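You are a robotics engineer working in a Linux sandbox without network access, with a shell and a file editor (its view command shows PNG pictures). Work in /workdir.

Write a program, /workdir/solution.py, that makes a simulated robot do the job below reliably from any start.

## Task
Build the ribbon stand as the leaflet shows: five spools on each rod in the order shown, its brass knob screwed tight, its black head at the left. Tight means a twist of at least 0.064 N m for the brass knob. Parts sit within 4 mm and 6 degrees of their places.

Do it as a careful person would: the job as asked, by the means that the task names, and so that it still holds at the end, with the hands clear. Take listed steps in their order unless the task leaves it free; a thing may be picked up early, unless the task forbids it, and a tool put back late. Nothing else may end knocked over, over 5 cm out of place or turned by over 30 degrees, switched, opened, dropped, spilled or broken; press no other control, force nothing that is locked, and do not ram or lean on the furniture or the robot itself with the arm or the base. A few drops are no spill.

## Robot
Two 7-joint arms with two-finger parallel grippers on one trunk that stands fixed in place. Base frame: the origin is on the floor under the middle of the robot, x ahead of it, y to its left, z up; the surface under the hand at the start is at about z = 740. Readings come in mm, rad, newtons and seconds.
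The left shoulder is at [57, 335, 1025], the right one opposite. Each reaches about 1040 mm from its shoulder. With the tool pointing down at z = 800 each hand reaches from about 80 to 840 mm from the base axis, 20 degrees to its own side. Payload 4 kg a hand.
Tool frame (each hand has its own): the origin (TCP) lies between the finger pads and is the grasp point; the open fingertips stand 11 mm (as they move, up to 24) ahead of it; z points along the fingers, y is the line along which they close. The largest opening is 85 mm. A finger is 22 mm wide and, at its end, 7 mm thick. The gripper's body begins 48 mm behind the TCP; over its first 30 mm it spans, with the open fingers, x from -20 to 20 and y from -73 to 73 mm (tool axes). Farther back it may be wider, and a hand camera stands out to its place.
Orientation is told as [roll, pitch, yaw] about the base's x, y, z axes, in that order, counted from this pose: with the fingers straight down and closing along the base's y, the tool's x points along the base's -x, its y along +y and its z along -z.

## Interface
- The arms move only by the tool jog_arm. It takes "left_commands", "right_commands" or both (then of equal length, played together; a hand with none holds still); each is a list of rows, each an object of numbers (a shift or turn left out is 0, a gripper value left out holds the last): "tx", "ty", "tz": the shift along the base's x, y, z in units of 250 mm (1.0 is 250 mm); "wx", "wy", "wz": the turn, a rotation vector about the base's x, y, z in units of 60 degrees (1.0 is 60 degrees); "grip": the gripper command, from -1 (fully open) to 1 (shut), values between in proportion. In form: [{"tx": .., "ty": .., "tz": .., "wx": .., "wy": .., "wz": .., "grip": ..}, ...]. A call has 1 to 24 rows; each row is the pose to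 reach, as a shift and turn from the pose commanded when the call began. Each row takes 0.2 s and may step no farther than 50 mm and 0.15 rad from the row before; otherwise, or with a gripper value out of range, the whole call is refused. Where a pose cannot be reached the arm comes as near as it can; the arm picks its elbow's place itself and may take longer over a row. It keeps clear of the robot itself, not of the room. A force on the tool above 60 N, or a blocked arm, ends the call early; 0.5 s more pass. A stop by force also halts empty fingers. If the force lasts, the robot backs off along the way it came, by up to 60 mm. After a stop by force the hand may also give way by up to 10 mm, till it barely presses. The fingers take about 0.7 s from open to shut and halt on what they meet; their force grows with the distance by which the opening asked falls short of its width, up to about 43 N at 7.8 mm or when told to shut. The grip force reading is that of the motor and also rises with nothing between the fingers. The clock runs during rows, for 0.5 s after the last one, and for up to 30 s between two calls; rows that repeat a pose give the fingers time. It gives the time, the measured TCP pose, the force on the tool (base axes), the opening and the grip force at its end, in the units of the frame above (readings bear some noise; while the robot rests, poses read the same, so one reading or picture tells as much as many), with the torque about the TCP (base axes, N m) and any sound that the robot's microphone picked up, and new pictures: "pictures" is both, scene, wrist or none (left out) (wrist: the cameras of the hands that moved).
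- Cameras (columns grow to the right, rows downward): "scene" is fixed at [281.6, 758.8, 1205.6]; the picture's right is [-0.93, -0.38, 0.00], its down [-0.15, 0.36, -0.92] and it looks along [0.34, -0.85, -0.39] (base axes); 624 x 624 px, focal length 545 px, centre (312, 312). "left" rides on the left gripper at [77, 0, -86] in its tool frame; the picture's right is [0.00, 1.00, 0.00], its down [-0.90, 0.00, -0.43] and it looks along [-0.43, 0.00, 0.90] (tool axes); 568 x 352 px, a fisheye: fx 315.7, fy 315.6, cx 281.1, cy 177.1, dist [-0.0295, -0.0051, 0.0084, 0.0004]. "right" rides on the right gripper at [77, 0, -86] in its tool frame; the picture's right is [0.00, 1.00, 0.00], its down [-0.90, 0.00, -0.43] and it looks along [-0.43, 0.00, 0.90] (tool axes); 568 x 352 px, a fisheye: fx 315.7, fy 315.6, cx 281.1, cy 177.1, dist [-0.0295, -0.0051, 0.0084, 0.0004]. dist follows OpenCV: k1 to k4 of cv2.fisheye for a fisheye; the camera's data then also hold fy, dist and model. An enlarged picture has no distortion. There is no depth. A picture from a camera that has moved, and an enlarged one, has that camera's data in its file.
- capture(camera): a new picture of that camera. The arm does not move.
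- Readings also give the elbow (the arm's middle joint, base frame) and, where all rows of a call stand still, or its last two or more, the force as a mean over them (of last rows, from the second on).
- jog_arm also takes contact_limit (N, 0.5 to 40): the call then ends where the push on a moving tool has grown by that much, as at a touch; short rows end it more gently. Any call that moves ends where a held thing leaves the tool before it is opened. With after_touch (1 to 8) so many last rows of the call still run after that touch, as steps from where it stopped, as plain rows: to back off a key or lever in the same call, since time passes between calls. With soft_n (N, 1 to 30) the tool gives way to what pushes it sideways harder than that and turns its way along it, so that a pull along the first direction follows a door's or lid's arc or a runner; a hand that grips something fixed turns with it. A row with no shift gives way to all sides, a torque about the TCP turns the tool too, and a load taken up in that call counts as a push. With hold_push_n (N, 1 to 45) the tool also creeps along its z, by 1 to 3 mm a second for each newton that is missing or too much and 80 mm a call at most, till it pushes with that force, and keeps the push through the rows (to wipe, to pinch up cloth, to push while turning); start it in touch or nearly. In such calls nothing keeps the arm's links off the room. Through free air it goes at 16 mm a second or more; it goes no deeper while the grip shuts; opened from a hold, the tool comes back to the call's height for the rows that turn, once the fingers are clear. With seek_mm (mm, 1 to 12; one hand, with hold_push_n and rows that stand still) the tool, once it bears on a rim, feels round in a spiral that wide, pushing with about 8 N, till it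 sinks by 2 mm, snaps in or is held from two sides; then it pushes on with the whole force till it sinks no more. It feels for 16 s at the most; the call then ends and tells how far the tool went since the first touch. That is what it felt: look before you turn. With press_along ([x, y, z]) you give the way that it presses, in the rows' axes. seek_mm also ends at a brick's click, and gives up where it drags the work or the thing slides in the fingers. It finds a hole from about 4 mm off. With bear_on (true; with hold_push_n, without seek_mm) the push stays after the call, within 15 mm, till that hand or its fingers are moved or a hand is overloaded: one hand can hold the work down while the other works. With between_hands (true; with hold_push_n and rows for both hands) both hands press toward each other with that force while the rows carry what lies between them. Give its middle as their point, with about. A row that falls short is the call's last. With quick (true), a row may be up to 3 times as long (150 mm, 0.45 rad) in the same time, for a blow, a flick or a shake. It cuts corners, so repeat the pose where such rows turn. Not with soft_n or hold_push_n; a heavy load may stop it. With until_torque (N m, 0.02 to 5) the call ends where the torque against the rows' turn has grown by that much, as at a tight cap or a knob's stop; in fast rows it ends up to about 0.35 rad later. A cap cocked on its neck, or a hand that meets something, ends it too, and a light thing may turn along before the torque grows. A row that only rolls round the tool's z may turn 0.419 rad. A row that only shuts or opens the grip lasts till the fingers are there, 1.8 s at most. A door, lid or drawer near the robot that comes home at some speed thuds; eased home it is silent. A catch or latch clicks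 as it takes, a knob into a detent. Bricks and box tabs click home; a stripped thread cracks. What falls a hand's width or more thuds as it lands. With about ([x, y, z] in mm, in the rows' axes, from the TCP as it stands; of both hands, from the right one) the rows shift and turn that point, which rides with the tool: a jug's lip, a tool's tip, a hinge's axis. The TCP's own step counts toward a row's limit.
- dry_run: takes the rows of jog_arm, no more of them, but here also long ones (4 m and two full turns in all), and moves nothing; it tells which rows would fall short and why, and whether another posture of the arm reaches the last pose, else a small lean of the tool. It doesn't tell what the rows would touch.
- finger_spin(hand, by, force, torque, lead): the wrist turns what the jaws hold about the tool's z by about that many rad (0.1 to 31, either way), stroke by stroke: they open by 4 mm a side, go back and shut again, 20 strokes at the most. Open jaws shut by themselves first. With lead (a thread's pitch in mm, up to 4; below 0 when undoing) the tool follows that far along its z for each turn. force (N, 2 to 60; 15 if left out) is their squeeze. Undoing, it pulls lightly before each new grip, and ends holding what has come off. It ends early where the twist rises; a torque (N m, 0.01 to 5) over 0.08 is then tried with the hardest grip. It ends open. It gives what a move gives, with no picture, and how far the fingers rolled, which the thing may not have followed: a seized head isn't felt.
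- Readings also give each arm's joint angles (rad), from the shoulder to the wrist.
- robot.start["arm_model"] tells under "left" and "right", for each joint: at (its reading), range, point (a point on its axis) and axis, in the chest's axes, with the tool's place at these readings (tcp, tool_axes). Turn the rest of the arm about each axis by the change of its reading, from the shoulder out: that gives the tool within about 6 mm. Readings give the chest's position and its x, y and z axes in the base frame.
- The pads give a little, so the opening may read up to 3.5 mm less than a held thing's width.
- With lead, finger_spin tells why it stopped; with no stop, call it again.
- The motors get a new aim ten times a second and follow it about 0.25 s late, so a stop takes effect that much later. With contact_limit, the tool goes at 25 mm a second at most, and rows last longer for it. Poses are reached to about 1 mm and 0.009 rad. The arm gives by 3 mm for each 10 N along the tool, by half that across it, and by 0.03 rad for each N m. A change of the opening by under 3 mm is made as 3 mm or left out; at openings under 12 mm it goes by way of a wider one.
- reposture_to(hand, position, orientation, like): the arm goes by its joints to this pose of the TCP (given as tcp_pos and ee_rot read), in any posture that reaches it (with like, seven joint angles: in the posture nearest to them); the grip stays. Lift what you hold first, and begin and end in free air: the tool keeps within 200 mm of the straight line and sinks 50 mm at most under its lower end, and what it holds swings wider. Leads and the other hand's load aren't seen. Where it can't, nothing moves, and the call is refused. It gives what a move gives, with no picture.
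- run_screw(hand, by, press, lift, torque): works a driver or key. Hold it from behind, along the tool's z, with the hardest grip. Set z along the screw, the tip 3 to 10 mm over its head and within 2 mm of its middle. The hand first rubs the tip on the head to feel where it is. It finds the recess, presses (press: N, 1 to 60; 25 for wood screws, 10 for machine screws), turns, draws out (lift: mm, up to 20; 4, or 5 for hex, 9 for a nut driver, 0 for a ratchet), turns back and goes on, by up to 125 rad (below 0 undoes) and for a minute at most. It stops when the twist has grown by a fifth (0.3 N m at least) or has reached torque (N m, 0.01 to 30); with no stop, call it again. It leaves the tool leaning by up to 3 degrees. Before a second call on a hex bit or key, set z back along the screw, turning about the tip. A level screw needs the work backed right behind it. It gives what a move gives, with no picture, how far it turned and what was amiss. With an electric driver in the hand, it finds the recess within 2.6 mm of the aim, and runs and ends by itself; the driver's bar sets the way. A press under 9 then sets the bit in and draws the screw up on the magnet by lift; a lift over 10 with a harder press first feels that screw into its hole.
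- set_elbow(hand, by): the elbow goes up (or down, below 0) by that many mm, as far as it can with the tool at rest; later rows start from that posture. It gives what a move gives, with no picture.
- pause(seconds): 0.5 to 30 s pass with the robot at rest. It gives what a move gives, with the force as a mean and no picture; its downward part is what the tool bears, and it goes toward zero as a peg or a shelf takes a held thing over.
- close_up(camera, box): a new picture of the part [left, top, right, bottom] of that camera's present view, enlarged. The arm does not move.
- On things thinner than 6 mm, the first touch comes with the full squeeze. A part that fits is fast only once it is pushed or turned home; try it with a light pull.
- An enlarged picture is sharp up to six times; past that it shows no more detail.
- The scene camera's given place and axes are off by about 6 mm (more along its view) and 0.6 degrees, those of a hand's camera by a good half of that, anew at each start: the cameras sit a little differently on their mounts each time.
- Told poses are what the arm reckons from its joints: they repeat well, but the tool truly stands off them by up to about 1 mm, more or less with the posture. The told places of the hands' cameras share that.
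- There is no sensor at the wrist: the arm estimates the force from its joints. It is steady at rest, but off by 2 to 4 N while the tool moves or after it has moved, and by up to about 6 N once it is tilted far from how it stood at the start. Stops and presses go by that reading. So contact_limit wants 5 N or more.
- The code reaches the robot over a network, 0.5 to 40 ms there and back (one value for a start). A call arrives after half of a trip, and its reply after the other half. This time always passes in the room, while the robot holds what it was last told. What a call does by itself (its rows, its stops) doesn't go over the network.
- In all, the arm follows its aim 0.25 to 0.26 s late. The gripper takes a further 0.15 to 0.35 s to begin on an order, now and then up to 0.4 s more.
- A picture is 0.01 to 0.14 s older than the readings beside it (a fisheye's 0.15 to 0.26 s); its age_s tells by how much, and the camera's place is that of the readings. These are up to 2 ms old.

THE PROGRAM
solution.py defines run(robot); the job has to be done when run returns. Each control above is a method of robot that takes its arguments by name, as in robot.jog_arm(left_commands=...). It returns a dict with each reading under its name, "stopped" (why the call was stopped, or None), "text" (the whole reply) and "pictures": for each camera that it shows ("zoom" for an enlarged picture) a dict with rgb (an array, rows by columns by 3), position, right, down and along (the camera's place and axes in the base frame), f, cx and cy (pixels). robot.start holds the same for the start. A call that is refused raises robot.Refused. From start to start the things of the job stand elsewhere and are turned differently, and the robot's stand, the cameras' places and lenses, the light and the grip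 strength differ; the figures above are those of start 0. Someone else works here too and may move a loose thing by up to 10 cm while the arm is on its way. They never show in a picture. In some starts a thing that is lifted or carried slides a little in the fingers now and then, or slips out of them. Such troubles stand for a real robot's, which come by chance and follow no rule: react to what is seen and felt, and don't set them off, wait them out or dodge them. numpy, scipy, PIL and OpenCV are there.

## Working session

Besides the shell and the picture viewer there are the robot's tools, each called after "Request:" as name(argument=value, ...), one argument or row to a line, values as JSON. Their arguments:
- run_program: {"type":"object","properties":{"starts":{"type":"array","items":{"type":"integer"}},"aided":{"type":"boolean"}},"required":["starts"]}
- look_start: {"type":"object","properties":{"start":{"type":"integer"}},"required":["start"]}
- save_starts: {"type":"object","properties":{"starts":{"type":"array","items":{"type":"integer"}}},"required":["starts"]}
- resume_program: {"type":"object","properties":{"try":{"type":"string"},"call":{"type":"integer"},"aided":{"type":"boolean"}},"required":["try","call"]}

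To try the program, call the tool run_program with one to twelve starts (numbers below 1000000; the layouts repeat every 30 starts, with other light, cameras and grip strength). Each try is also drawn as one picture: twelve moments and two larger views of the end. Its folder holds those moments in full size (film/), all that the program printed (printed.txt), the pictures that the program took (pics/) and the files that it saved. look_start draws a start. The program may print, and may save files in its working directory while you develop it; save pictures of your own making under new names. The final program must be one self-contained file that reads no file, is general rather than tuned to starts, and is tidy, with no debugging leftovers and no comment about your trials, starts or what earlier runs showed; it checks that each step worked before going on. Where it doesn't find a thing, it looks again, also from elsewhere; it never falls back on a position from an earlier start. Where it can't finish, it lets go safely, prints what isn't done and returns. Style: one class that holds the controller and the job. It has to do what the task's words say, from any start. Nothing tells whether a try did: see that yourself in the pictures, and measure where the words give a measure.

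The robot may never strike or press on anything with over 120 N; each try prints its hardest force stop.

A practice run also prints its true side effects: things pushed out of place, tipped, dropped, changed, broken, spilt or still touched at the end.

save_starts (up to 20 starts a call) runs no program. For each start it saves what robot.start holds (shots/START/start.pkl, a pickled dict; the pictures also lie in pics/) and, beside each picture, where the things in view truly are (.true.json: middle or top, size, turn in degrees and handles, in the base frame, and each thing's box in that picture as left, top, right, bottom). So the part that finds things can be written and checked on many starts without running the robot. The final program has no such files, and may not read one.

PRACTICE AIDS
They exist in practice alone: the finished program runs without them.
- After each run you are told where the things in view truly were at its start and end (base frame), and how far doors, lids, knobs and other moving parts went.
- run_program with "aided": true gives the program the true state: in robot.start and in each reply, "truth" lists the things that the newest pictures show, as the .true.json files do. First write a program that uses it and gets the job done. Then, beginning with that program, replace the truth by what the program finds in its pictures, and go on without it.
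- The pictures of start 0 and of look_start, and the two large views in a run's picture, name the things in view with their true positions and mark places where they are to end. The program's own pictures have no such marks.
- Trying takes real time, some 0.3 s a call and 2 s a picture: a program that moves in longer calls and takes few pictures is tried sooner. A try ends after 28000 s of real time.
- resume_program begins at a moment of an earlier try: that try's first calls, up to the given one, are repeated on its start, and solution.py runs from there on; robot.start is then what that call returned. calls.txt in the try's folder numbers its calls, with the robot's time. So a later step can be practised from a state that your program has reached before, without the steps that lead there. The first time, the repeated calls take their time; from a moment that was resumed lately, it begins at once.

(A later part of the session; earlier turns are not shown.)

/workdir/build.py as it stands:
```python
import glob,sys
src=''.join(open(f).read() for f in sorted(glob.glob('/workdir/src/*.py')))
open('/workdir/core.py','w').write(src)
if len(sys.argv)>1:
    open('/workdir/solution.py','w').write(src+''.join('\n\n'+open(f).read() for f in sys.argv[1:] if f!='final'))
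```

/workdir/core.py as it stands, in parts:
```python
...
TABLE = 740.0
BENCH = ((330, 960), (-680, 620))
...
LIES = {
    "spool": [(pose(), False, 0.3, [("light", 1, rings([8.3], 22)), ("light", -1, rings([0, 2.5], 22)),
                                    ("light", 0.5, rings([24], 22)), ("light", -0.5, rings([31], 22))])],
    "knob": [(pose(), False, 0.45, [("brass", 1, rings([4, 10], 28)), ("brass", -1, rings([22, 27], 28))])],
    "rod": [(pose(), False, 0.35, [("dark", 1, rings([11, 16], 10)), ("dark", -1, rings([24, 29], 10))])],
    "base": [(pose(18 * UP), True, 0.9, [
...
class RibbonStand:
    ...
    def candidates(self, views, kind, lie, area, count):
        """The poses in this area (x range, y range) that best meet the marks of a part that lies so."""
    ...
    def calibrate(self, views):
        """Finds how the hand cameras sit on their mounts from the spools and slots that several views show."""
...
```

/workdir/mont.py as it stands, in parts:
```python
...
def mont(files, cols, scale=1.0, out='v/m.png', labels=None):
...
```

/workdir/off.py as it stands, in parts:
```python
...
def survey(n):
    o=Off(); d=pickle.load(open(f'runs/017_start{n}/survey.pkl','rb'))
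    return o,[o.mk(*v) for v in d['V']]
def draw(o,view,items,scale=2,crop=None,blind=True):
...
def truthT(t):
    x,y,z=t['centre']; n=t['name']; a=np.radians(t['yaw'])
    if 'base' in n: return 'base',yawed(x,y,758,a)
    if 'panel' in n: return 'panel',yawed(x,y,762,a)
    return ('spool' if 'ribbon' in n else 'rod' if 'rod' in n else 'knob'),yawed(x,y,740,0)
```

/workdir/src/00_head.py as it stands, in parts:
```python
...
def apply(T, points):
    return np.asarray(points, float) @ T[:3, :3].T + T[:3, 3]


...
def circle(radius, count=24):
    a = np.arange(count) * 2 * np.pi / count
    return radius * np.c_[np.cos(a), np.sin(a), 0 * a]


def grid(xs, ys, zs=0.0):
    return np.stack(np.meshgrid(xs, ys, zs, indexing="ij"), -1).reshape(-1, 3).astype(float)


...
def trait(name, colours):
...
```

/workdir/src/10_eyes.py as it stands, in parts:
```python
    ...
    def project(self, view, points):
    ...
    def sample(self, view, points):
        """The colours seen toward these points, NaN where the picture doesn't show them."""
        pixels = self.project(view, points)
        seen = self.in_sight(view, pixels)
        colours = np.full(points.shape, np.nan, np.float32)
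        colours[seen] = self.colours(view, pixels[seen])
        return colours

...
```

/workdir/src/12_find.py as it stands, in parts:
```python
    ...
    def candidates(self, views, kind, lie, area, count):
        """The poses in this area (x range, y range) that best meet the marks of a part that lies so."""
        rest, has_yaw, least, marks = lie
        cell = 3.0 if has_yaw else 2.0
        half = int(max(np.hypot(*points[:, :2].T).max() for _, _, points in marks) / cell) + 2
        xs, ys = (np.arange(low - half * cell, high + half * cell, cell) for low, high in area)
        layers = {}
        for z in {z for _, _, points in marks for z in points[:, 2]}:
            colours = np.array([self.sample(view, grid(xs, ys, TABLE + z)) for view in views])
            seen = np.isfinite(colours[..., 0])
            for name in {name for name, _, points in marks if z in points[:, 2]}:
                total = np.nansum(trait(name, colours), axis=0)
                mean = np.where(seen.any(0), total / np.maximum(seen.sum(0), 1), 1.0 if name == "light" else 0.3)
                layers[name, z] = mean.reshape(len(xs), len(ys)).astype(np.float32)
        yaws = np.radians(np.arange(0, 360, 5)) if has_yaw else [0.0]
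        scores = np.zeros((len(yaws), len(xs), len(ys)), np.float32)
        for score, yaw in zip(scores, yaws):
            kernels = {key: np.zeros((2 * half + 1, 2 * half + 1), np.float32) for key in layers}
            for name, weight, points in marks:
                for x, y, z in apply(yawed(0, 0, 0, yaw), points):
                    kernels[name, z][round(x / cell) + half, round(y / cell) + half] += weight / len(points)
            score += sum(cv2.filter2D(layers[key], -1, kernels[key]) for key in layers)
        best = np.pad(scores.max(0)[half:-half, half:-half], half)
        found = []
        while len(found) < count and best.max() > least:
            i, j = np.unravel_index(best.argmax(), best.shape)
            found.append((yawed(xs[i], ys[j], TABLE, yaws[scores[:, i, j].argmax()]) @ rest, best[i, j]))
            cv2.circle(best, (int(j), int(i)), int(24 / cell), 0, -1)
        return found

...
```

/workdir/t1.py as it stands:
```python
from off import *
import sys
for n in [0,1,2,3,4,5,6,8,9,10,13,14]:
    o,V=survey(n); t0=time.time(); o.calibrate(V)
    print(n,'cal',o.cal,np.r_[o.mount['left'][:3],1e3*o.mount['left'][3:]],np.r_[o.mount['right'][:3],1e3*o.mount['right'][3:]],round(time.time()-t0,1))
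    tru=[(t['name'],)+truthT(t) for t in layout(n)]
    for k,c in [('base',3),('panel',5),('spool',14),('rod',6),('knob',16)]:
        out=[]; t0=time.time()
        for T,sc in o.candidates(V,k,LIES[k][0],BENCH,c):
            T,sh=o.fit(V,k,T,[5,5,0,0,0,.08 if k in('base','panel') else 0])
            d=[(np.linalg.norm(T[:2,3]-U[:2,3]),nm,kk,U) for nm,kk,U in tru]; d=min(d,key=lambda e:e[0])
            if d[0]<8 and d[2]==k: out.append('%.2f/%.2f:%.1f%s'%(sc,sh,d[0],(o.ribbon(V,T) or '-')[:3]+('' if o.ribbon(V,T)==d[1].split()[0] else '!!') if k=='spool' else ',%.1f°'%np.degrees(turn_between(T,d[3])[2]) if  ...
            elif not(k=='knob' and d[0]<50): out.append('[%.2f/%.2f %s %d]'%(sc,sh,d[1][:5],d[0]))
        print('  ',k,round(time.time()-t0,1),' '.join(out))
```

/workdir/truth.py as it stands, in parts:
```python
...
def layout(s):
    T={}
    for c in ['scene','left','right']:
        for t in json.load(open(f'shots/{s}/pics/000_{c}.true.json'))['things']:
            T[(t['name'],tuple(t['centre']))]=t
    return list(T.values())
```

```bash
cd /workdir; cat truth.py mont.py lib0.py kin0.py e10.py; sed -i 's/for x, y, z in apply(yawed(0, 0, 0, yaw), points):/for (x, y, _), z in zip(apply(yawed(0, 0, 0, yaw), points), points[:, 2]):/' src/12_find.py; time python3 t1.py
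```

```text
import json,pickle,numpy as np
def layout(s):
    T={}
    for c in ['scene','left','right']:
        for t in json.load(open(f'shots/{s}/pics/000_{c}.true.json'))['things']:
            T[(t['name'],tuple(t['centre']))]=t
    return list(T.values())
import sys, cv2, numpy as np
def mont(files, cols, scale=1.0, out='v/m.png', labels=None):
    ims=[]
    for i,f in enumerate(files):
        im=cv2.imread(f) if isinstance(f,str) else f.copy()
        if scale!=1: im=cv2.resize(im,None,fx=scale,fy=scale,interpolation=cv2.INTER_AREA if scale<1 else cv2.INTER_CUBIC)
        if labels: cv2.putText(im,str(labels[i]),(4,16),0,0.5,(0,0,255),2)
        ims.append(im)
    h=max(i.shape[0] for i in ims); w=max(i.shape[1] for i in ims)
    rows=(len(ims)+cols-1)//cols
    M=np.zeros((rows*h,cols*w,3),np.uint8)
    for k,im in enumerate(ims):
        M[k//cols*h:k//cols*h+im.shape[0],k%cols*w:k%cols*w+im.shape[1]]=im
    cv2.imwrite(out,M)
if __name__=='__main__':
    import os
    mont(sys.argv[4:],int(sys.argv[2]),float(sys.argv[3]),sys.argv[1],[os.path.basename(f)[:-4] for f in sys.argv[4:]])
import numpy as np, cv2, pickle, time
from scipy.spatial.transform import Rotation as Rot
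R0=np.diag([-1.,1,-1])
def rv(v): return Rot.from_rotvec(v).as_matrix()
def lg(R): return Rot.from_matrix(R).as_rotvec()
def Rz(a): return rv([0,0,a])
def Ry(a): return rv([0,a,0])
def Rx(a): return rv([a,0,0])
D=np.radians
def aim(az,tilt,roll=0.):
    "tool points toward azimuth az, tilted from vertical, camera on the az side (on top)"
    return Rz(az)@Ry(-tilt)@Rz(np.pi)@R0@Rz(roll)
class Bot:
    def __init__(s,robot):
        s.r=robot; s.last=robot.start; s.cmd={h:s.pose(h) for h in('left','right')}; s.cams=dict(robot.start.get('pictures') or {})
    def pose(s,h,r=None):
        r=r or s.last
        return np.array(r[h+'_tcp_pos'],float), Rot.from_euler('xyz',r[h+'_ee_rot']).as_matrix()@R0
    def take(s,r):
        if 'left_tcp_pos' in r: s.last=r
        if r.get('stopped'): print('STOPPED',r['stopped'])
        return r
    def rows(s,h,poses,grip=None):
        p0,R0_=s.cmd[h]; out=[]
        for p,R in poses:
            t=(p-p0)/250; w=lg(R@R0_.T)/(np.pi/3)
            d=dict(tx=t[0],ty=t[1],tz=t[2],wx=w[0],wy=w[1],wz=w[2])
            d={k:float(v) for k,v in d.items()}
            if grip is not None: d['grip']=float(grip)
            out.append(d)
        return out
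    def move(s,h,p=None,R=None,grip=None,step=40,ang=0.13,hold=1,**kw):
        p0,Ra=s.cmd[h]
        p=p0 if p is None else np.array(p,float); R=Ra if R is None else R
        w=lg(R@Ra.T); n=max(1,int(np.ceil(max(np.linalg.norm(p-p0)/step,np.linalg.norm(w)/ang))))
        P=[(p0+(p-p0)*k/n,rv(w*k/n)@Ra) for k in range(1,n+1)]+[(p,R)]*hold
        while P:
            c,P=P[:22],P[22:]
            r=s.take(s.r.jog_arm(**{h+'_commands':s.rows(h,c,grip)},**kw))
            s.cmd[h]=c[-1]
            if r['stopped'] or np.linalg.norm(s.pose(h)[0]-c[-1][0])>6:
                print('SHORT',txt(r))
                s.cmd[h]=s.pose(h); break
        return r
    def err(s,h):
        p,R=s.pose(h); return np.round(p-s.cmd[h][0],1),np.round(lg(R@s.cmd[h][1].T),3)
    def show(s,h,tag=''):
        r=s.last
        print(tag,h,'t',r['clock'],'p',r[h+'_tcp_pos'],'err',*s.err(h),'q',r[h+'_joint angles'],'el',r[h+'_elbow'],'F',r[h+'_ft_force'],'T',r[h+'_wrist_torque'],'w',r[h+'_width'],r[h+'_gripper_force'])
    def width(s,h,w):
        return s.move(h,grip=float(np.clip(1-2*w/85,-1,1)),hold=0)
    def keep(s,name,pic,h=None):
        d=dict(pic); d['name']=name
        if h: d['tool']=s.pose(h); d['width']=s.last[h+'_width']
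        pickle.dump(d,open(name+'.pkl','wb')); cv2.imwrite(name+'.png',pic['rgb'][...,::-1]); return d
    def cap(s,cam,name):
        r=s.r.capture(camera=cam); s.truth=r.get('truth'); s.pic=r['pictures'][cam]
        return s.keep(name,r['pictures'][cam],cam if cam!='scene' else None)
    def zoom(s,cam,box,name):
        H,W=(624,624) if cam=='scene' else (352,568); box=np.clip(box,0,[W,H,W,H])
        r=s.r.close_up(camera=cam,box=[float(b) for b in box]); s.truth=r.get('truth')
        return s.keep(name,r['pictures']['zoom'],cam if cam!='scene' else None)
    def cam(s,cam):
        if cam not in s.cams: s.cams[cam]=s.r.capture(camera=cam)['pictures'][cam]
        return s.cams[cam]
    def pix(s,cam,P):
        c=s.cam(cam)
        if cam=='scene':
            A=np.array([c['right'],c['down'],c['along']]); v=A@(np.array(P)-c['position'])
            return np.array([c['cx']+c['f']*v[0]/v[2],c['cy']+c['f']*v[1]/v[2]]),np.linalg.norm(v)
        p,R=s.pose(cam); v=R.T@(np.array(P)-p)-[77,0,-86]
        v=np.array([[0,1,0],[-.9025,0,-.4308],[-.4308,0,.9025]])@v
        th=np.arctan2(np.hypot(v[0],v[1]),v[2]); k=c['dist']; td=th*(1+k[0]*th**2+k[1]*th**4+k[2]*th**6+k[3]*th**8)
        u=v[:2]/max(np.hypot(v[0],v[1]),1e-9)*td*c['f']
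        return u+[c['cx'],c['cy']],np.linalg.norm(v)
    def zat(s,cam,P,rad,name):
        u,d=s.pix(cam,P); a=rad/d*s.cam(cam)['f']
        return s.zoom(cam,[u[0]-a,u[1]-a,u[0]+a,u[1]+a],name)
def things(robot,name):
    return [t for t in robot.start['truth'] if name in t['name']]
class Arm:
    def __init__(s,model,chest_p,chest_R,side):
        s.at=np.array(model['at']); s.lim=np.array(model['range']); s.side=side
        A=np.array(chest_R,float).T
        s.pt=np.array(model['point'])@A.T+chest_p; s.ax=np.array(model['axis'])@A.T
        s.ax/=np.linalg.norm(s.ax,axis=1)[:,None]
        s.tcp=A@np.array(model['tcp'])+chest_p; s.R=A@np.array(model['tool_axes']).T
        s.K=np.array([np.cross(np.eye(3),a) for a in s.ax]); s.K2=s.K@s.K
    def fk(s,q):
        d=q-s.at; M=np.eye(3)+np.sin(d)[:,None,None]*s.K+(1-np.cos(d))[:,None,None]*s.K2
        R=np.eye(3); t=np.zeros(3); P=np.empty((7,3)); A=np.empty((7,3))
        for i in range(7):
            P[i]=R@s.pt[i]+t; A[i]=R@s.ax[i]
            R=R@M[i]; t=P[i]-R@s.pt[i]
        return R@s.tcp+t,R@s.R,P,A
    def ik(s,p,R,q,rest=None,it=60):
        q=np.array(q,float)
        for k in range(it):
            pp,RR,P,A=s.fk(q)
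            e=np.r_[(p-pp)/300,lg(R@RR.T)]
            J=np.vstack([np.cross(A,pp-P).T/300,A.T])
            Ji=J.T@np.linalg.inv(J@J.T+1e-3*np.eye(6))
            dq=Ji@e
            if rest is not None and k<it-12: dq+=0.3*(np.eye(7)-Ji@J)@(rest-q)
            q=np.clip(q+dq/max(1,np.abs(dq).max()/0.4),s.lim[:,0]+.05,s.lim[:,1]-.05)
            if np.abs(dq).max()<1e-4: break
        return q,np.linalg.norm(e)
def mkarms(st):
    return {h:Arm(st['arm_model'][h],np.array(st['chest position']),st['chest axes'],h) for h in('left','right')}
REST=np.array([0,0.5,0,1.4,0,1.2,0])
def repost(b,h,p,R,q=None):
    p=np.array(p,float); a=b.arms[h]
    if q is None:
        q,e=a.ik(p,R,REST,REST*[1,1,1,1,1,1,1])
        print('ik',np.round(q,2),round(e,4))
    rot=Rot.from_matrix(R@R0.T).as_euler('xyz')
    r=b.take(b.r.reposture_to(hand=h,position=[float(x) for x in p],orientation=[float(x) for x in rot],like=[float(x) for x in q]))
    b.cmd[h]=(p,R); b.show(h,'repost'); return r
def settle(b,h,n=2):
    p,R=b.cmd[h]
    for i in range(n):
        pp,RR=b.pose(h)
        r=b.take(b.r.jog_arm(**{h+'_commands':b.rows(h,[(2*p-pp,R@RR.T@R)]*2)}))
        b.show(h,'settle')
def txt(r): return ' | '.join(l for l in r['text'].split('\n') if not l.startswith(('left_','right_','chest','clock')))
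def tr(b,name,cam='scene'):
    r=b.r.capture(camera=cam)
    o=[t for t in r['truth'] if name in t['name']]
    print('  truth',[(t['name'],t['centre'],t['yaw'],t['tilt']) for t in o]); return o

ST={'arm_model': {'left': {'at': [0.36024, 0.36059, 0.63513, 1.57638, -0.21956, 1.27723, -2.83354], 'range': [[-3.05433, 3.05433], [-2.19911, 2.19911], [-3.05433, 3.05433], [0.03491, 2.53073], [-3.05433, 3.05433], [-2.04204, 2.04204], [-3.05433, 3.05433]], 'point': [[60.0, 330.0, -128.4], [61.9, 335.0, 0.0], [133.6, 314.8, 196.8], [204.6, 282.6, 392.4], [396.2, 337.1, 330.7], [492.9, 367.6, 300.1], [492.9, 367.6, 132.6]], 'axis': [[0.0, 0.0, -1.0], [0.3526, 0.9358, 0.0], [0.3302, -0.1244, 0.9357], [-0.2357, 0.949, 0.2094], [0.9121, 0.2903, -0.2894], [-0.3031, 0.953, 0.0008], [-0.0003, 0.0008, -1.0]], 'slides': [False, False, False, False, False, False, False], 'tcp': [492.9, 367.7, -9.4], 'tool_axes': [[-1.0, 0.0001, 0.0003], [0.0001, 1.0, 0.0008], [-0.0003, 0.0008, -1.0]]}, 'right': {'at': [0.63059, 0.2817, -0.14957, 1.42244, 0.04136, 1.44112, 2.36213], 'range': [[-3.05433, 3.05433], [-2.19911, 2.19911], [-3.05433, 3.05433], [0.03491, 2.53073], [-3.05433, 3.05433], [-2.04204, 2.04204], [-3.05433, 3.05433]], 'point': [[60.0, -330.0, -128.4], [63.2, -334.3, 0.0], [114.2, -305.0, 202.1], [156.9, -266.0, 404.4], [299.5, -116.1, 377.6], [374.0, -42.1, 363.9], [373.8, -42.0, 196.4]], 'axis': [[0.0, 0.0, 1.0], [-0.5897, 0.8077, 0.0], [-0.2245, -0.1639, -0.9606], [-0.6986, 0.7143, 0.0414], [-0.7051, -0.6972, 0.1299], [-0.7031, 0.7111, 0.0004], [0.0007, 0.0002, 1.0]], 'slides': [False, False, False, False, False, False, False], 'tcp': [373.7, -42.1, 54.4], 'tool_axes': [[-1.0, -0.0002, 0.0007], [-0.0002, 1.0, -0.0002], [-0.0007, -0.0002, -1.0]]}}, 'chest position': [0.0, 0.1, 1024.7],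 'chest axes': [[1.0, 0.0, 0.0], [0.0, 1.0, 0.0], [0.0, 0.0, 1.0]]}
def roll(b,h,a,step=0.41,hold=0,dp=(0,0,0),**kw):
    n=int(np.ceil(abs(a)/step)); p,R=b.cmd[h]; z=R[:,2]
    rows=[dict(zip(('wx','wy','wz'),(float(x) for x in z*a*k/n/(np.pi/3)))) for k in range(1,n+1)]
    for k,d in enumerate(rows): d.update(zip(('tx','ty','tz'),(float(x)/250*min(1,(k+1)/2) for x in dp)))
    rows+=rows[-1:]*hold
    r=b.take(b.r.jog_arm(**{h+'_commands':rows},**kw))
    b.cmd[h]=(b.pose(h)[0],b.pose(h)[1] if r['stopped'] else R@Rz(a)); return r
def trk(b,names=('knob','rod')):
    r=b.r.capture(camera='right')
    print('   T',[(t['name'][:7],t['centre'],t['yaw'],t['tilt']) for t in r['truth'] if any(n in t['name'] for n in names) and abs(t['centre'][1]-209)<40])
def rows(b,h,seq,**kw):
    "seq of (dz, roll, grip)"
    z=b.cmd[h][1][:,2]; out=[]
    for dz,a,g in seq:
        d=dict(zip(('wx','wy','wz'),(float(x) for x in z*a/(np.pi/3)))); d['tz']=dz/250
        if g is not None: d['grip']=g
        out.append(d)
    r=b.take(b.r.jog_arm(**{h+'_commands':out},**kw))
    b.cmd[h]=(b.cmd[h][0]+[0,0,seq[-1][0]],b.cmd[h][1]@Rz(seq[-1][1])); return r
def both(b,goal,n,grip=None):
    rows={}
    for h,(p,yaw,tilt,y0,t0) in goal.items():
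        p0,R=b.cmd[h]
        P=[(p0+(np.array(p)-p0)*k/n,aim(y0+(yaw-y0)*k/n,t0+(tilt-t0)*k/n)) for k in range(1,n+1)]
        P+=P[-1:]*1
        rows[h+'_commands']=b.rows(h,P,grip); b.cmd[h]=P[-1]
    r=b.take(b.r.jog_arm(**rows,pictures='wrist'))
    for h in goal: b.show(h)
    return r
def run(robot):
    b=Bot(robot); t0=time.time(); print('T0',t0)
    V=[(h,dict(robot.start['pictures'][h]),b.pose(h)) for h in('left','right')]
    y0={h:np.pi*np.sign(s*(b.last[h+'_joint angles'][6])) for h,s in(('left',-1),('right',1))}
    S={'left':1,'right':-1}
    def add(r):
        for h in S: V.append((h,dict(r['pictures'][h]),b.pose(h)))
    add(both(b,{h:([560,220*S[h],1040],y0[h]/2,D(10),y0[h],0) for h in S},13))
    add(both(b,{h:([650,220*S[h],1040],0,D(25),y0[h]/2,D(10)) for h in S},13))
    add(both(b,{h:([420,220*S[h],1040],0,D(25),0,D(25)) for h in S},6))
    pickle.dump(dict(V=V,scene=robot.start['pictures']['scene']),open('survey.pkl','wb'))
    print('real',time.time()-t0)
0 cal (58, 18, np.float64(0.09863436590921208)) [-1.13 -0.57 -1.85 -0.07 -1.53 -1.63] [ 3.7   2.23 -6.54  0.59  2.16  3.15] 2.4
   base 1.2 1.34/0.94:0.7,-0.4°
   panel 1.2 0.68/0.82:1.0,0.2° [0.64/0.38 orang 214] [0.57/0.34 side  79] [0.55/0.18 purpl 306] [0.54/0.23 white 208]
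   spool 0.5 1.16/1.00:1.1tea 1.16/0.96:0.3yel 1.15/0.92:0.4bla 1.15/0.95:0.4gre 1.10/0.95:0.7pin 1.06/0.89:0.1ora 1.02/0.91:0.5blu 1.01/0.84:0.7red 0.93/0.80:0.9pur 0.87/0.43:1.1whi [0.67/0.08 spool 270] [0.56/0.19 teal  158] [0.47/0.25 teal  31] [0.47/0.15 teal  130]
   rod 0.4 0.88/0.84:0.9 0.85/0.86:0.8 [0.44/0.19 teal  152]
   knob 0.5 0.91/0.73:0.8 [0.70/0.73 brass 53] [0.63/0.46 orang 206] [0.56/0.45 orang 162] [0.55/0.30 white 296] [0.54/0.41 stand 202] [0.47/0.20 orang 87]
1 cal (55, 21, np.float64(0.16772943493542283)) [ 4.02 -1.14 -5.3  -3.69  4.78  0.24] [ 1.12  2.23 -4.86  0.7   1.52  3.96] 2.6
   base 1.2 1.34/0.88:0.3,0.1°
   panel 1.2 0.56/0.89:0.8,-0.2° [0.50/0.23 white 187] [0.50/0.22 white 289] [0.50/0.31 side  148] [0.49/0.38 green 169]
   spool 0.6 1.20/0.92:1.3gre 1.17/0.99:0.9tea 1.16/0.97:0.9blu 1.07/0.78:1.5pin 1.02/0.87:1.0bla 1.01/0.86:1.4ora 0.99/0.85:1.2yel 0.91/0.87:0.5pur 0.89/0.86:1.4red 0.85/0.44:1.3whi [0.42/0.16 stand 81] [0.41/0.16 stand 70] [0.40/0.17 stand 78] [0.39/0.16 stand 79]
   rod 0.4 0.86/0.80:0.5 0.83/0.87:0.4
   knob 0.5 [0.84/0.76 spool 112] 0.82/0.79:0.9 [0.66/0.42 orang 173] [0.65/0.14 white 224] [0.56/0.30 white 261] [0.53/0.35 purpl 134] [0.53/0.38 side  130] [0.47/0.40 green 150] [0.46/0.42 green 161]
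2 cal (54, 19, np.float64(0.2522513592030831)) [-3.6   0.85 -0.37 -5.56 -3.68  2.82] [ 2.04 -1.19 -1.28 -1.25 -0.47  2.18] 2.4
   base 1.2 1.36/0.90:1.1,-0.4°
   panel 1.3 [0.81/0.35 side  80] [0.74/0.28 side  23] [0.74/0.28 side  81] 0.72/0.89:1.3,-0.3° 0.69/0.92:1.4,-0.5°
   spool 0.6 1.32/0.96:1.1blu 1.28/0.99:1.3tea 1.22/0.92:1.3gre 1.19/0.93:0.8bla 1.17/0.91:1.2pur 1.13/0.89:1.4yel 1.10/0.86:0.7ora 1.09/0.90:1.3pin 1.09/0.86:1.8red 0.81/0.50:2.3whi [0.59/0.15 spool 193] [0.47/0.28 teal  31] [0.42/0.17 stand 77] [0.39/0.36 orang 206]
   rod 0.4 0.85/0.81:0.8 0.82/0.72:0.8 [0.36/0.29 side  46]
   knob 0.6 [0.95/0.72 purpl 119] 0.92/0.76:0.5 [0.66/0.41 white 234] [0.63/0.42 white 130] [0.60/0.29 side  50] [0.50/0.31 side  157] [0.50/0.35 side  183] [0.49/0.22 stand 100] [0.46/0.34 orang 202] [0.45/0.24 stand 98]
3 cal (58, 18, np.float64(0.31700783049039527)) [-4.35  0.82  2.98  1.49  2.02 -4.54] [-3.81  3.41 -0.38  0.57  3.18  1.08] 2.5
   base 1.3 1.30/0.83:1.1,0.1°
   panel 1.3 [0.71/0.22 side  32] 0.66/0.58:0.3,-1.3° [0.63/0.15 side  59] [0.63/0.28 side  40] [0.63/0.28 side  80]
   spool 0.6 1.17/0.97:0.3tea 1.14/0.93:0.8bla 1.14/0.90:0.9gre 1.10/0.83:0.4ora 1.07/0.91:1.0blu 1.02/0.86:0.2pin 1.02/0.89:0.2yel 0.98/0.82:0.5red 0.89/0.67:1.4pur 0.85/0.42:0.1whi [0.61/0.14 yello 180] [0.57/0.18 yello 214] [0.42/0.19 teal  31] [0.35/0.20 orang 215]
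   rod 0.4 0.81/0.74:1.2 0.80/0.65:1.2 [0.39/0.21 side  56]
   knob 0.6 1.00/0.65:0.9 [0.86/0.58 spool 66] [0.66/0.19 white 261] [0.57/0.37 red r 153] [0.55/0.20 side  60] [0.52/0.40 red r 156] [0.50/0.14 white 268] [0.49/0.26 side  50] [0.49/0.17 white 237] [0.48/0.37 side  156] [0.46/0.22 stand 101]
4 cal (59, 19, np.float64(0.2236050406006576)) [-1.87  2.44 -9.27 -2.26 -1.58  2.8 ] [-2.16 -0.47 -6.43  1.68  2.38  1.89] 2.7
   base 1.2 1.32/0.86:1.0,-0.5°
   panel 1.3 0.68/0.81:0.6,0.2° [0.57/0.25 side  80] 0.56/0.76:0.5,0.3° [0.56/0.28 orang 204] [0.55/0.29 side  69]
   spool 0.6 1.43/1.00:0.7tea 1.37/0.95:0.6bla 1.31/0.94:1.3blu 1.31/0.99:0.8pin 1.30/0.92:1.0gre 1.29/0.88:1.2ora 1.21/0.89:1.0red 1.19/0.91:1.2yel 1.11/0.48:0.5whi 0.94/0.77:1.2pur [0.49/0.14 stand 73] [0.43/0.38 orang 98] [0.42/0.20 stand 77] [0.40/0.30 teal  31]
   rod 0.4 0.83/0.77:0.7 0.81/0.78:1.2 [0.51/0.18 teal  322]
   knob 0.6 0.94/0.69:1.1 [0.88/0.70 spool 85] [0.56/0.40 orang 79] [0.54/0.28 side  50] [0.52/0.37 purpl 192] [0.51/0.38 white 266] [0.47/0.41 white 262] [0.46/0.27 stand 103]
5 cal (52, 17, np.float64(0.2573046795498711)) [  0.46  -2.49  -0.43  -0.42 -10.59  -0.94] [ 2.33  2.13 -5.69  5.52 -5.12 -0.17] 2.4
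   base 1.2 1.31/0.88:0.3,-0.0°
   panel 1.2 [0.83/0.36 side  81] 0.75/0.76:1.6,0.0° [0.68/0.37 side  115] [0.67/0.30 side  18] 0.65/0.28:3.6,-10.6°
   spool 0.6 1.24/0.97:0.9blu 1.19/0.92:1.8tea 1.14/0.90:0.5gre 1.10/0.88:0.5bla 1.08/0.89:1.0pin 1.03/0.87:1.4yel 1.01/0.86:0.3ora 0.86/0.80:0.6red 0.83/0.41:1.4whi 0.76/0.80:2.3pur [0.47/0.26 teal  30] [0.46/0.42 red r 301] [0.45/0.16 stand 83] [0.43/0.17 stand 76]
   rod 0.4 0.83/0.70:1.7 0.81/0.68:0.7
   knob 0.5 0.93/0.64:2.6 [0.88/0.64 brass 95] [0.68/0.20 red r 333] [0.68/0.43 orang 171] [0.55/0.28 side  50] [0.49/0.17 red r 277] [0.48/0.43 orang 160] [0.47/0.39 side  51] [0.45/0.20 orang 97]
6 cal (61, 20, np.float64(0.16734669728639984)) [-2.21  3.98 -1.06 -0.53  2.56  6.73] [ 2.6   2.97 -1.61  2.75  1.1   0.31] 2.5
   base 1.2 1.28/0.85:0.5,-0.4°
   panel 1.3 0.63/0.78:0.7,-0.8° [0.61/0.19 white 242] [0.56/0.32 side  34] [0.56/0.29 side  68] [0.54/0.34 white 292]
   spool 0.6 1.20/0.90:0.7tea 1.19/0.96:2.2pin 1.19/0.92:0.5red 1.17/0.89:1.1bla 1.16/0.89:1.2blu 1.13/0.92:0.1ora 1.13/0.91:0.5gre 1.03/0.81:0.9pur 1.01/0.44:2.0whi 0.91/0.84:0.8yel [0.64/0.14 teal  152] [0.55/0.05 pink  152] [0.52/0.15 brass 222] [0.44/0.14 stand 77]
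   rod 0.4 0.89/0.84:0.7 0.87/0.87:0.8 [0.45/0.16 pink  321]
   knob 0.6 [0.91/0.75 purpl 120] 0.79/0.65:0.7 [0.61/0.37 red r 80] [0.56/0.41 white 281] [0.54/0.28 side  50] [0.50/0.27 stand 100] [0.49/0.33 side  51] [0.48/0.40 side  126] [0.47/0.22 white 279] [0.46/0.38 red r 118] [0.46/0.31 spool 96]
8 cal (50, 13, np.float64(0.17977079331536486)) [ 0.84 -1.08  2.98  1.87  4.82 -5.7 ] [ 1.81  1.7   4.16  0.61 -0.63 -2.98] 2.6
   base 1.3 1.30/0.88:0.5,0.1°
   panel 1.3 0.62/0.70:1.3,-0.1° [0.55/0.19 red r 17] [0.55/0.32 white 197] [0.48/0.22 side  27] [0.48/0.30 side  143]
   spool 0.6 1.38/0.91:3.7red 1.33/0.93:3.6tea 1.30/0.98:2.9bla 1.26/0.91:1.8blu 1.22/0.99:2.1yel 1.18/0.90:1.2gre 1.18/0.81:3.7pin 1.12/0.87:2.3ora 1.02/0.79:1.6pur 0.86/0.54:3.7whi [0.59/0.25 black 29] [0.59/0.28 yello 31] [0.56/0.31 red r 28] [0.51/0.26 side  201]
   rod 0.5 0.84/0.83:0.9 0.80/0.79:1.7 [0.53/0.27 black 14] [0.51/0.21 purpl 443] [0.43/0.20 purpl 389] [0.41/0.21 purpl 382]
   knob 0.5 0.91/0.70:1.4 [0.91/0.74 brass 86] [0.67/0.36 purpl 473] [0.65/0.38 white 194] [0.64/0.22 white 215] [0.62/0.25 brass 406] [0.60/0.27 brass 398] [0.59/0.27 brass 363] [0.58/0.28 brass 382] [0.58/0.25 brass 365] [0.58/0.22 brass 358] [0.58/0.29 brass 372] [0.58/0.26 brass 356] [0.57/0.24 brass 357] [0.57/0.28 brass 361]
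9 cal (53, 17, np.float64(0.20878164454838877)) [-1.46  0.62  8.52  2.36  1.47 -0.18] [ 1.4   0.56 -2.15 -1.74  8.19  1.42] 2.6
   base 1.3 1.30/0.83:0.1,-0.1°
   panel 1.3 [0.66/0.52 red r 214] 0.63/0.76:0.8,0.4° [0.54/0.28 red r 189] [0.53/0.12 red r 157] [0.53/0.05 red r 148]
   spool 0.6 1.22/0.89:0.2gre 1.21/0.90:1.0bla 1.17/0.93:0.2yel 1.16/0.98:0.3blu 1.11/0.88:1.3ora 1.10/0.93:0.5pin 1.01/0.87:1.6pur 0.97/0.90:0.9tea 0.96/0.41:0.7whi 0.87/0.77:1.6red [0.45/0.16 blue  167] [0.40/0.24 side  214] [0.40/0.29 purpl 32] [0.39/0.14 teal  30]
   rod 0.4 0.84/0.84:0.7 0.83/0.83:1.0 [0.40/0.18 teal  326]
   knob 0.5 0.69/0.58:1.6 [0.59/0.61 spool 103] [0.59/0.30 red r 174] [0.55/0.44 red r 141] [0.52/0.33 side  138] [0.46/0.19 red r 225] [0.46/0.08 red r 216] [0.46/0.34 blue  94] [0.46/0.23 stand 98]
10 cal (56, 13, np.float64(0.1511094451305457)) [ 0.25  1.02 -1.03  5.54 -0.46 -5.14] [ 3.57 -2.36  0.87  0.   -3.1   1.73] 2.7
   base 1.3 1.36/0.88:0.7,0.5°
   panel 1.3 [0.67/0.33 orang 215] [0.62/0.39 orang 221] [0.56/0.31 orang 193] 0.56/0.80:1.1,0.5° [0.52/0.20 purpl 403]
   spool 0.6 1.46/0.98:0.6tea 1.30/0.94:0.6yel 1.29/0.95:0.7bla 1.28/0.87:0.6pin 1.20/0.89:1.1red 1.10/0.91:0.9blu 1.09/0.72:0.7pur 1.03/0.89:1.2gre 0.93/0.88:1.1ora 0.79/0.44:1.6whi [0.50/0.35 teal  31] [0.45/0.39 teal  32] [0.45/0.19 stand 78] [0.42/0.31 side  221]
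   rod 0.5 0.88/0.79:0.7 0.86/0.87:0.7 [0.47/0.26 black 12] [0.44/0.26 side  40] [0.44/0.25 side  44] [0.41/0.17 purpl 449]
   knob 0.5 [0.96/0.68 brass 120] 0.83/0.70:1.3 [0.72/0.21 brass 295] [0.69/0.32 purpl 505] [0.64/0.26 brass 282] [0.63/0.18 purpl 444] [0.63/0.20 brass 415] [0.63/0.24 purpl 456] [0.63/0.22 purpl 486] [0.62/0.17 purpl 466] [0.62/0.23 brass 281] [0.62/0.26 brass 318] [0.61/0.22 brass 346] [0.61/0.24 brass 295] [0.61/0.23 brass 398] [0.61/0.26 brass 284]
13 cal (54, 14, np.float64(0.11586198000068669)) [ 1.76 -2.39 -3.55  2.03 -6.73 -3.12] [ 0.77 -0.77 -5.88  1.14 -0.09  1.63] 3.0
   base 1.5 1.27/0.89:0.7,0.4°
   panel 1.5 0.72/0.76:0.6,-0.5° 0.57/0.82:1.0,-0.5° [0.56/0.30 red r 158] [0.54/0.13 white 164] [0.51/0.23 white 174]
   spool 0.7 1.34/1.00:0.8bla 1.29/0.96:1.2tea 1.26/0.99:1.0yel 1.20/0.90:0.9pin 1.12/0.93:1.0blu 1.09/0.90:1.0gre 1.02/0.84:0.4ora 1.01/0.44:0.7whi 0.91/0.82:0.6red 0.81/0.81:0.7pur [0.51/0.33 teal  31] [0.46/0.32 black 31] [0.43/0.22 black 31] [0.43/0.27 yello 31]
   rod 0.5 0.84/0.82:0.9 0.84/0.83:1.6 [0.53/0.25 black 6] [0.45/0.35 yello 99]
   knob 0.6 [0.86/0.80 purpl 152] 0.83/0.71:0.9 [0.65/0.42 red r 151] [0.59/0.10 white 192] [0.53/0.31 side  51] [0.52/0.36 white 226] [0.51/0.40 side  239] [0.49/0.31 side  50] [0.48/0.37 orang 197]
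14 cal (62, 24, np.float64(0.1084337193010536)) [ 0.51  1.59 -0.82  1.54  4.22 -3.15] [-1.65  1.67 -0.15  1.08 -4.13  0.98] 3.0
   base 1.5 1.24/0.91:0.7,-0.2°
   panel 1.6 [0.69/0.38 side  62] [0.65/0.39 side  94] [0.62/0.27 side  58] [0.61/0.22 side  118] 0.58/0.82:0.2,0.2°
   spool 0.7 1.12/0.97:0.2gre 1.09/0.97:1.1yel 1.08/0.96:1.3pur 1.06/0.92:1.2pin 1.05/0.93:1.1bla 1.04/0.95:1.1red 1.00/0.95:0.5blu 0.99/0.91:1.0tea 0.97/0.91:0.8ora 0.73/0.43:1.5whi [0.68/0.14 teal  161] [0.54/0.28 teal  195] [0.41/0.15 stand 77] [0.41/0.30 stand 165]
   rod 0.5 0.85/0.91:1.0 0.72/0.76:0.8 [0.59/0.20 pink  413] [0.51/0.16 pink  320] [0.49/0.20 pink  344] [0.43/0.18 pink  395]
   knob 0.6 0.79/0.68:0.3 [0.74/0.77 brass 116] [0.67/0.34 orang 137] [0.63/0.37 side  115] [0.58/0.31 white 232] [0.56/0.33 side  113] [0.56/0.32 side  198] [0.55/0.32 side  178] [0.51/0.36 side  205] [0.51/0.33 stand 166] [0.50/0.31 stand 216] [0.49/0.32 stand 168] [0.49/0.25 side  141] [0.48/0.19 white 275]
real	1m22.188s
user	1m49.673s
sys	0m0.791s
```

```bash
cd /workdir; cat > t2.py <<'E'
from off import *
import sys
n=int(sys.argv[1]); o,V=survey(n); o.calibrate(V)
tru=[truthT(t) for t in layout(n)]
print([(k,T[:2,3]) for k,T in tru if k=='panel'])
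C=[('panel',T) for T,s in o.candidates(V,'panel',LIES['panel'][0],BENCH,5)]
mont([draw(o,v,C,1) for v in V],3)
E
python3 t2.py 0
```

```text
[('panel', array([685., 185.])), ('panel', array([677., 125.]))]
```

View /workdir/v/m.png

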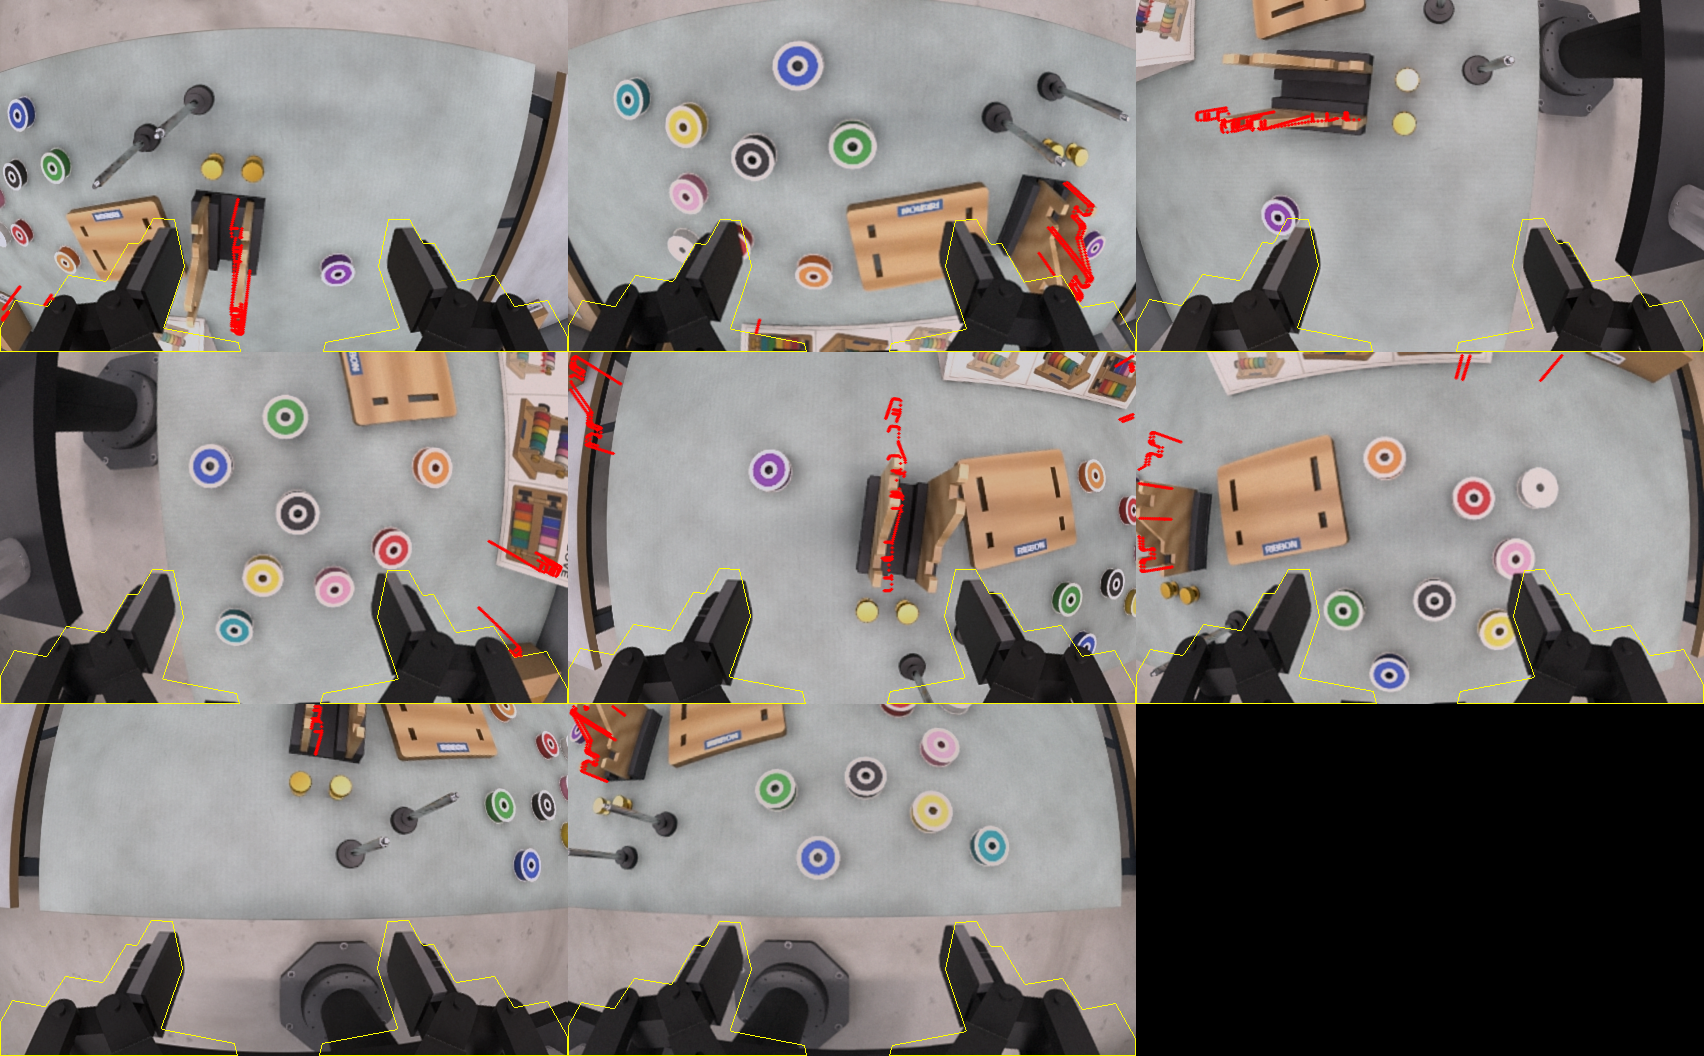

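```bash
cd /workdir; cat > t3.py <<'E'
from off import *
import sys
ims=[]
for n in [0,1,2,3,5,6,9,10]:
    o,V=survey(n); o.calibrate(V)
    xs,ys=np.arange(330,960,3.),np.arange(-300,620,3.)
    L=[]
    for z in (84,114,138):
        c=np.array([o.sample(v,grid(xs,ys,TABLE+z)) for v in V]); t=trait('warm',c); seen=np.isfinite(t)
        m=np.where(seen.sum(0)>1,np.min(np.where(seen,t,1),0),0)
        L.append(m.reshape(len(xs),len(ys)))
    ims.append((np.dstack(L)[::-1,::-1]*255).astype(np.uint8))
mont(ims,4,1.3)
E
python3 t3.py
```

```text
(no output)
```

View /workdir/v/m.png

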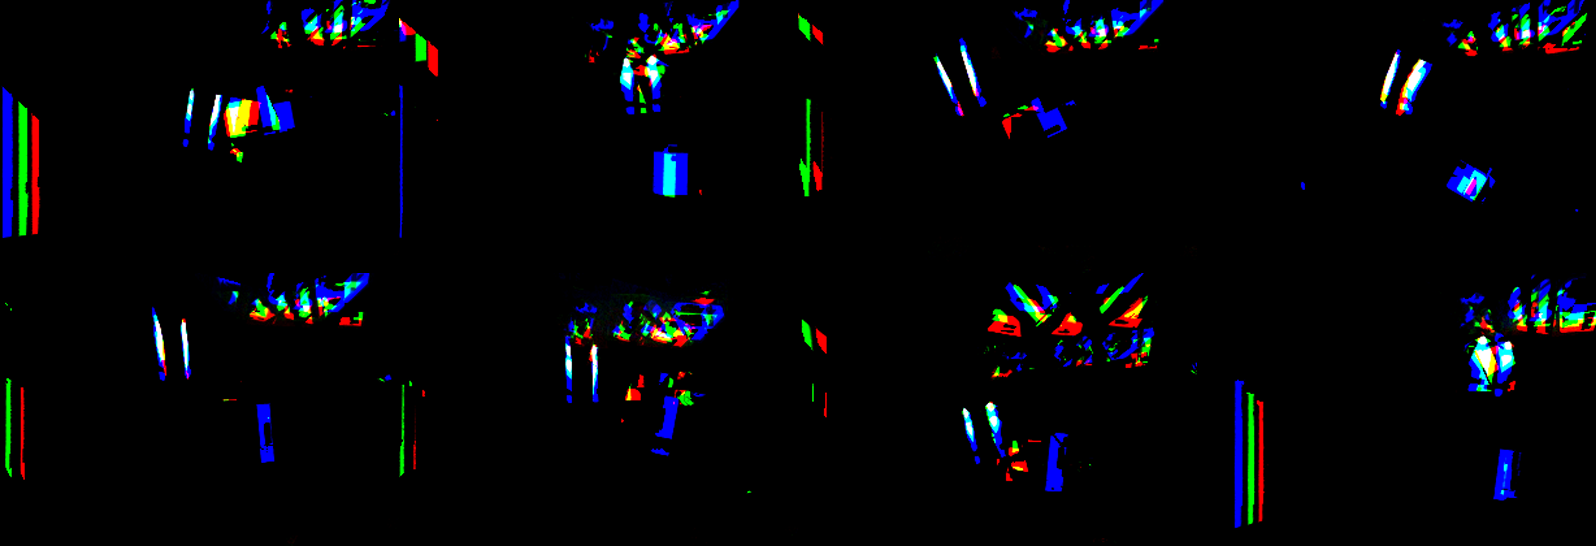

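```bash
cd /workdir; cat > t4.py <<'E'
from off import *
ims=[]
for n,vs in [(0,(2,4,6)),(2,(2,4,5)),(4,(0,2,4))]:
    o,V=survey(n); o.calibrate(V)
    P=[truthT(t)[1] for t in layout(n) if 'panel' in t['name']]
    print([ (t['name'],t['size']) for t in layout(n) if 'panel' in t['name'] or 'rack' in t['name']])
    T=P[0].copy(); T[:3,3]=(P[0][:3,3]+P[1][:3,3])/2; T[2,3]=740
    for k in vs:
        v=V[k]
        im=draw(o,v,[],4,blind=False)
        for z,c in ((0,(0,0,255)),(30,(0,255,0))):
          for x in (-50,-30,0,30,50):
            for y in (-60,0,60):
                u=(o.project(v,apply(T,[x,y,z]))+.5)*4; cv2.circle(im,tuple(u.astype(int)),2,c,-1)
        u=((o.project(v,apply(T,[0,0,20]))+.5)*4).astype(int)
        im=(255*(im/255.)**0.6).astype(np.uint8)
        im=cv2.copyMakeBorder(im,300,300,300,300,0); ims.append(im[u[1]+30:u[1]+570,u[0]+30:u[0]+570])
mont(ims,3,0.9)
E
python3 t4.py
```

```text
[('side panel', [9.0, 128.0, 139.0]), ('side panel', [9.0, 128.0, 139.0])]
[('side panel', [9.0, 128.0, 139.0]), ('side panel', [9.0, 128.0, 139.0])]
[('side panel', [9.0, 128.0, 139.0]), ('side panel', [9.0, 128.0, 139.0])]
```

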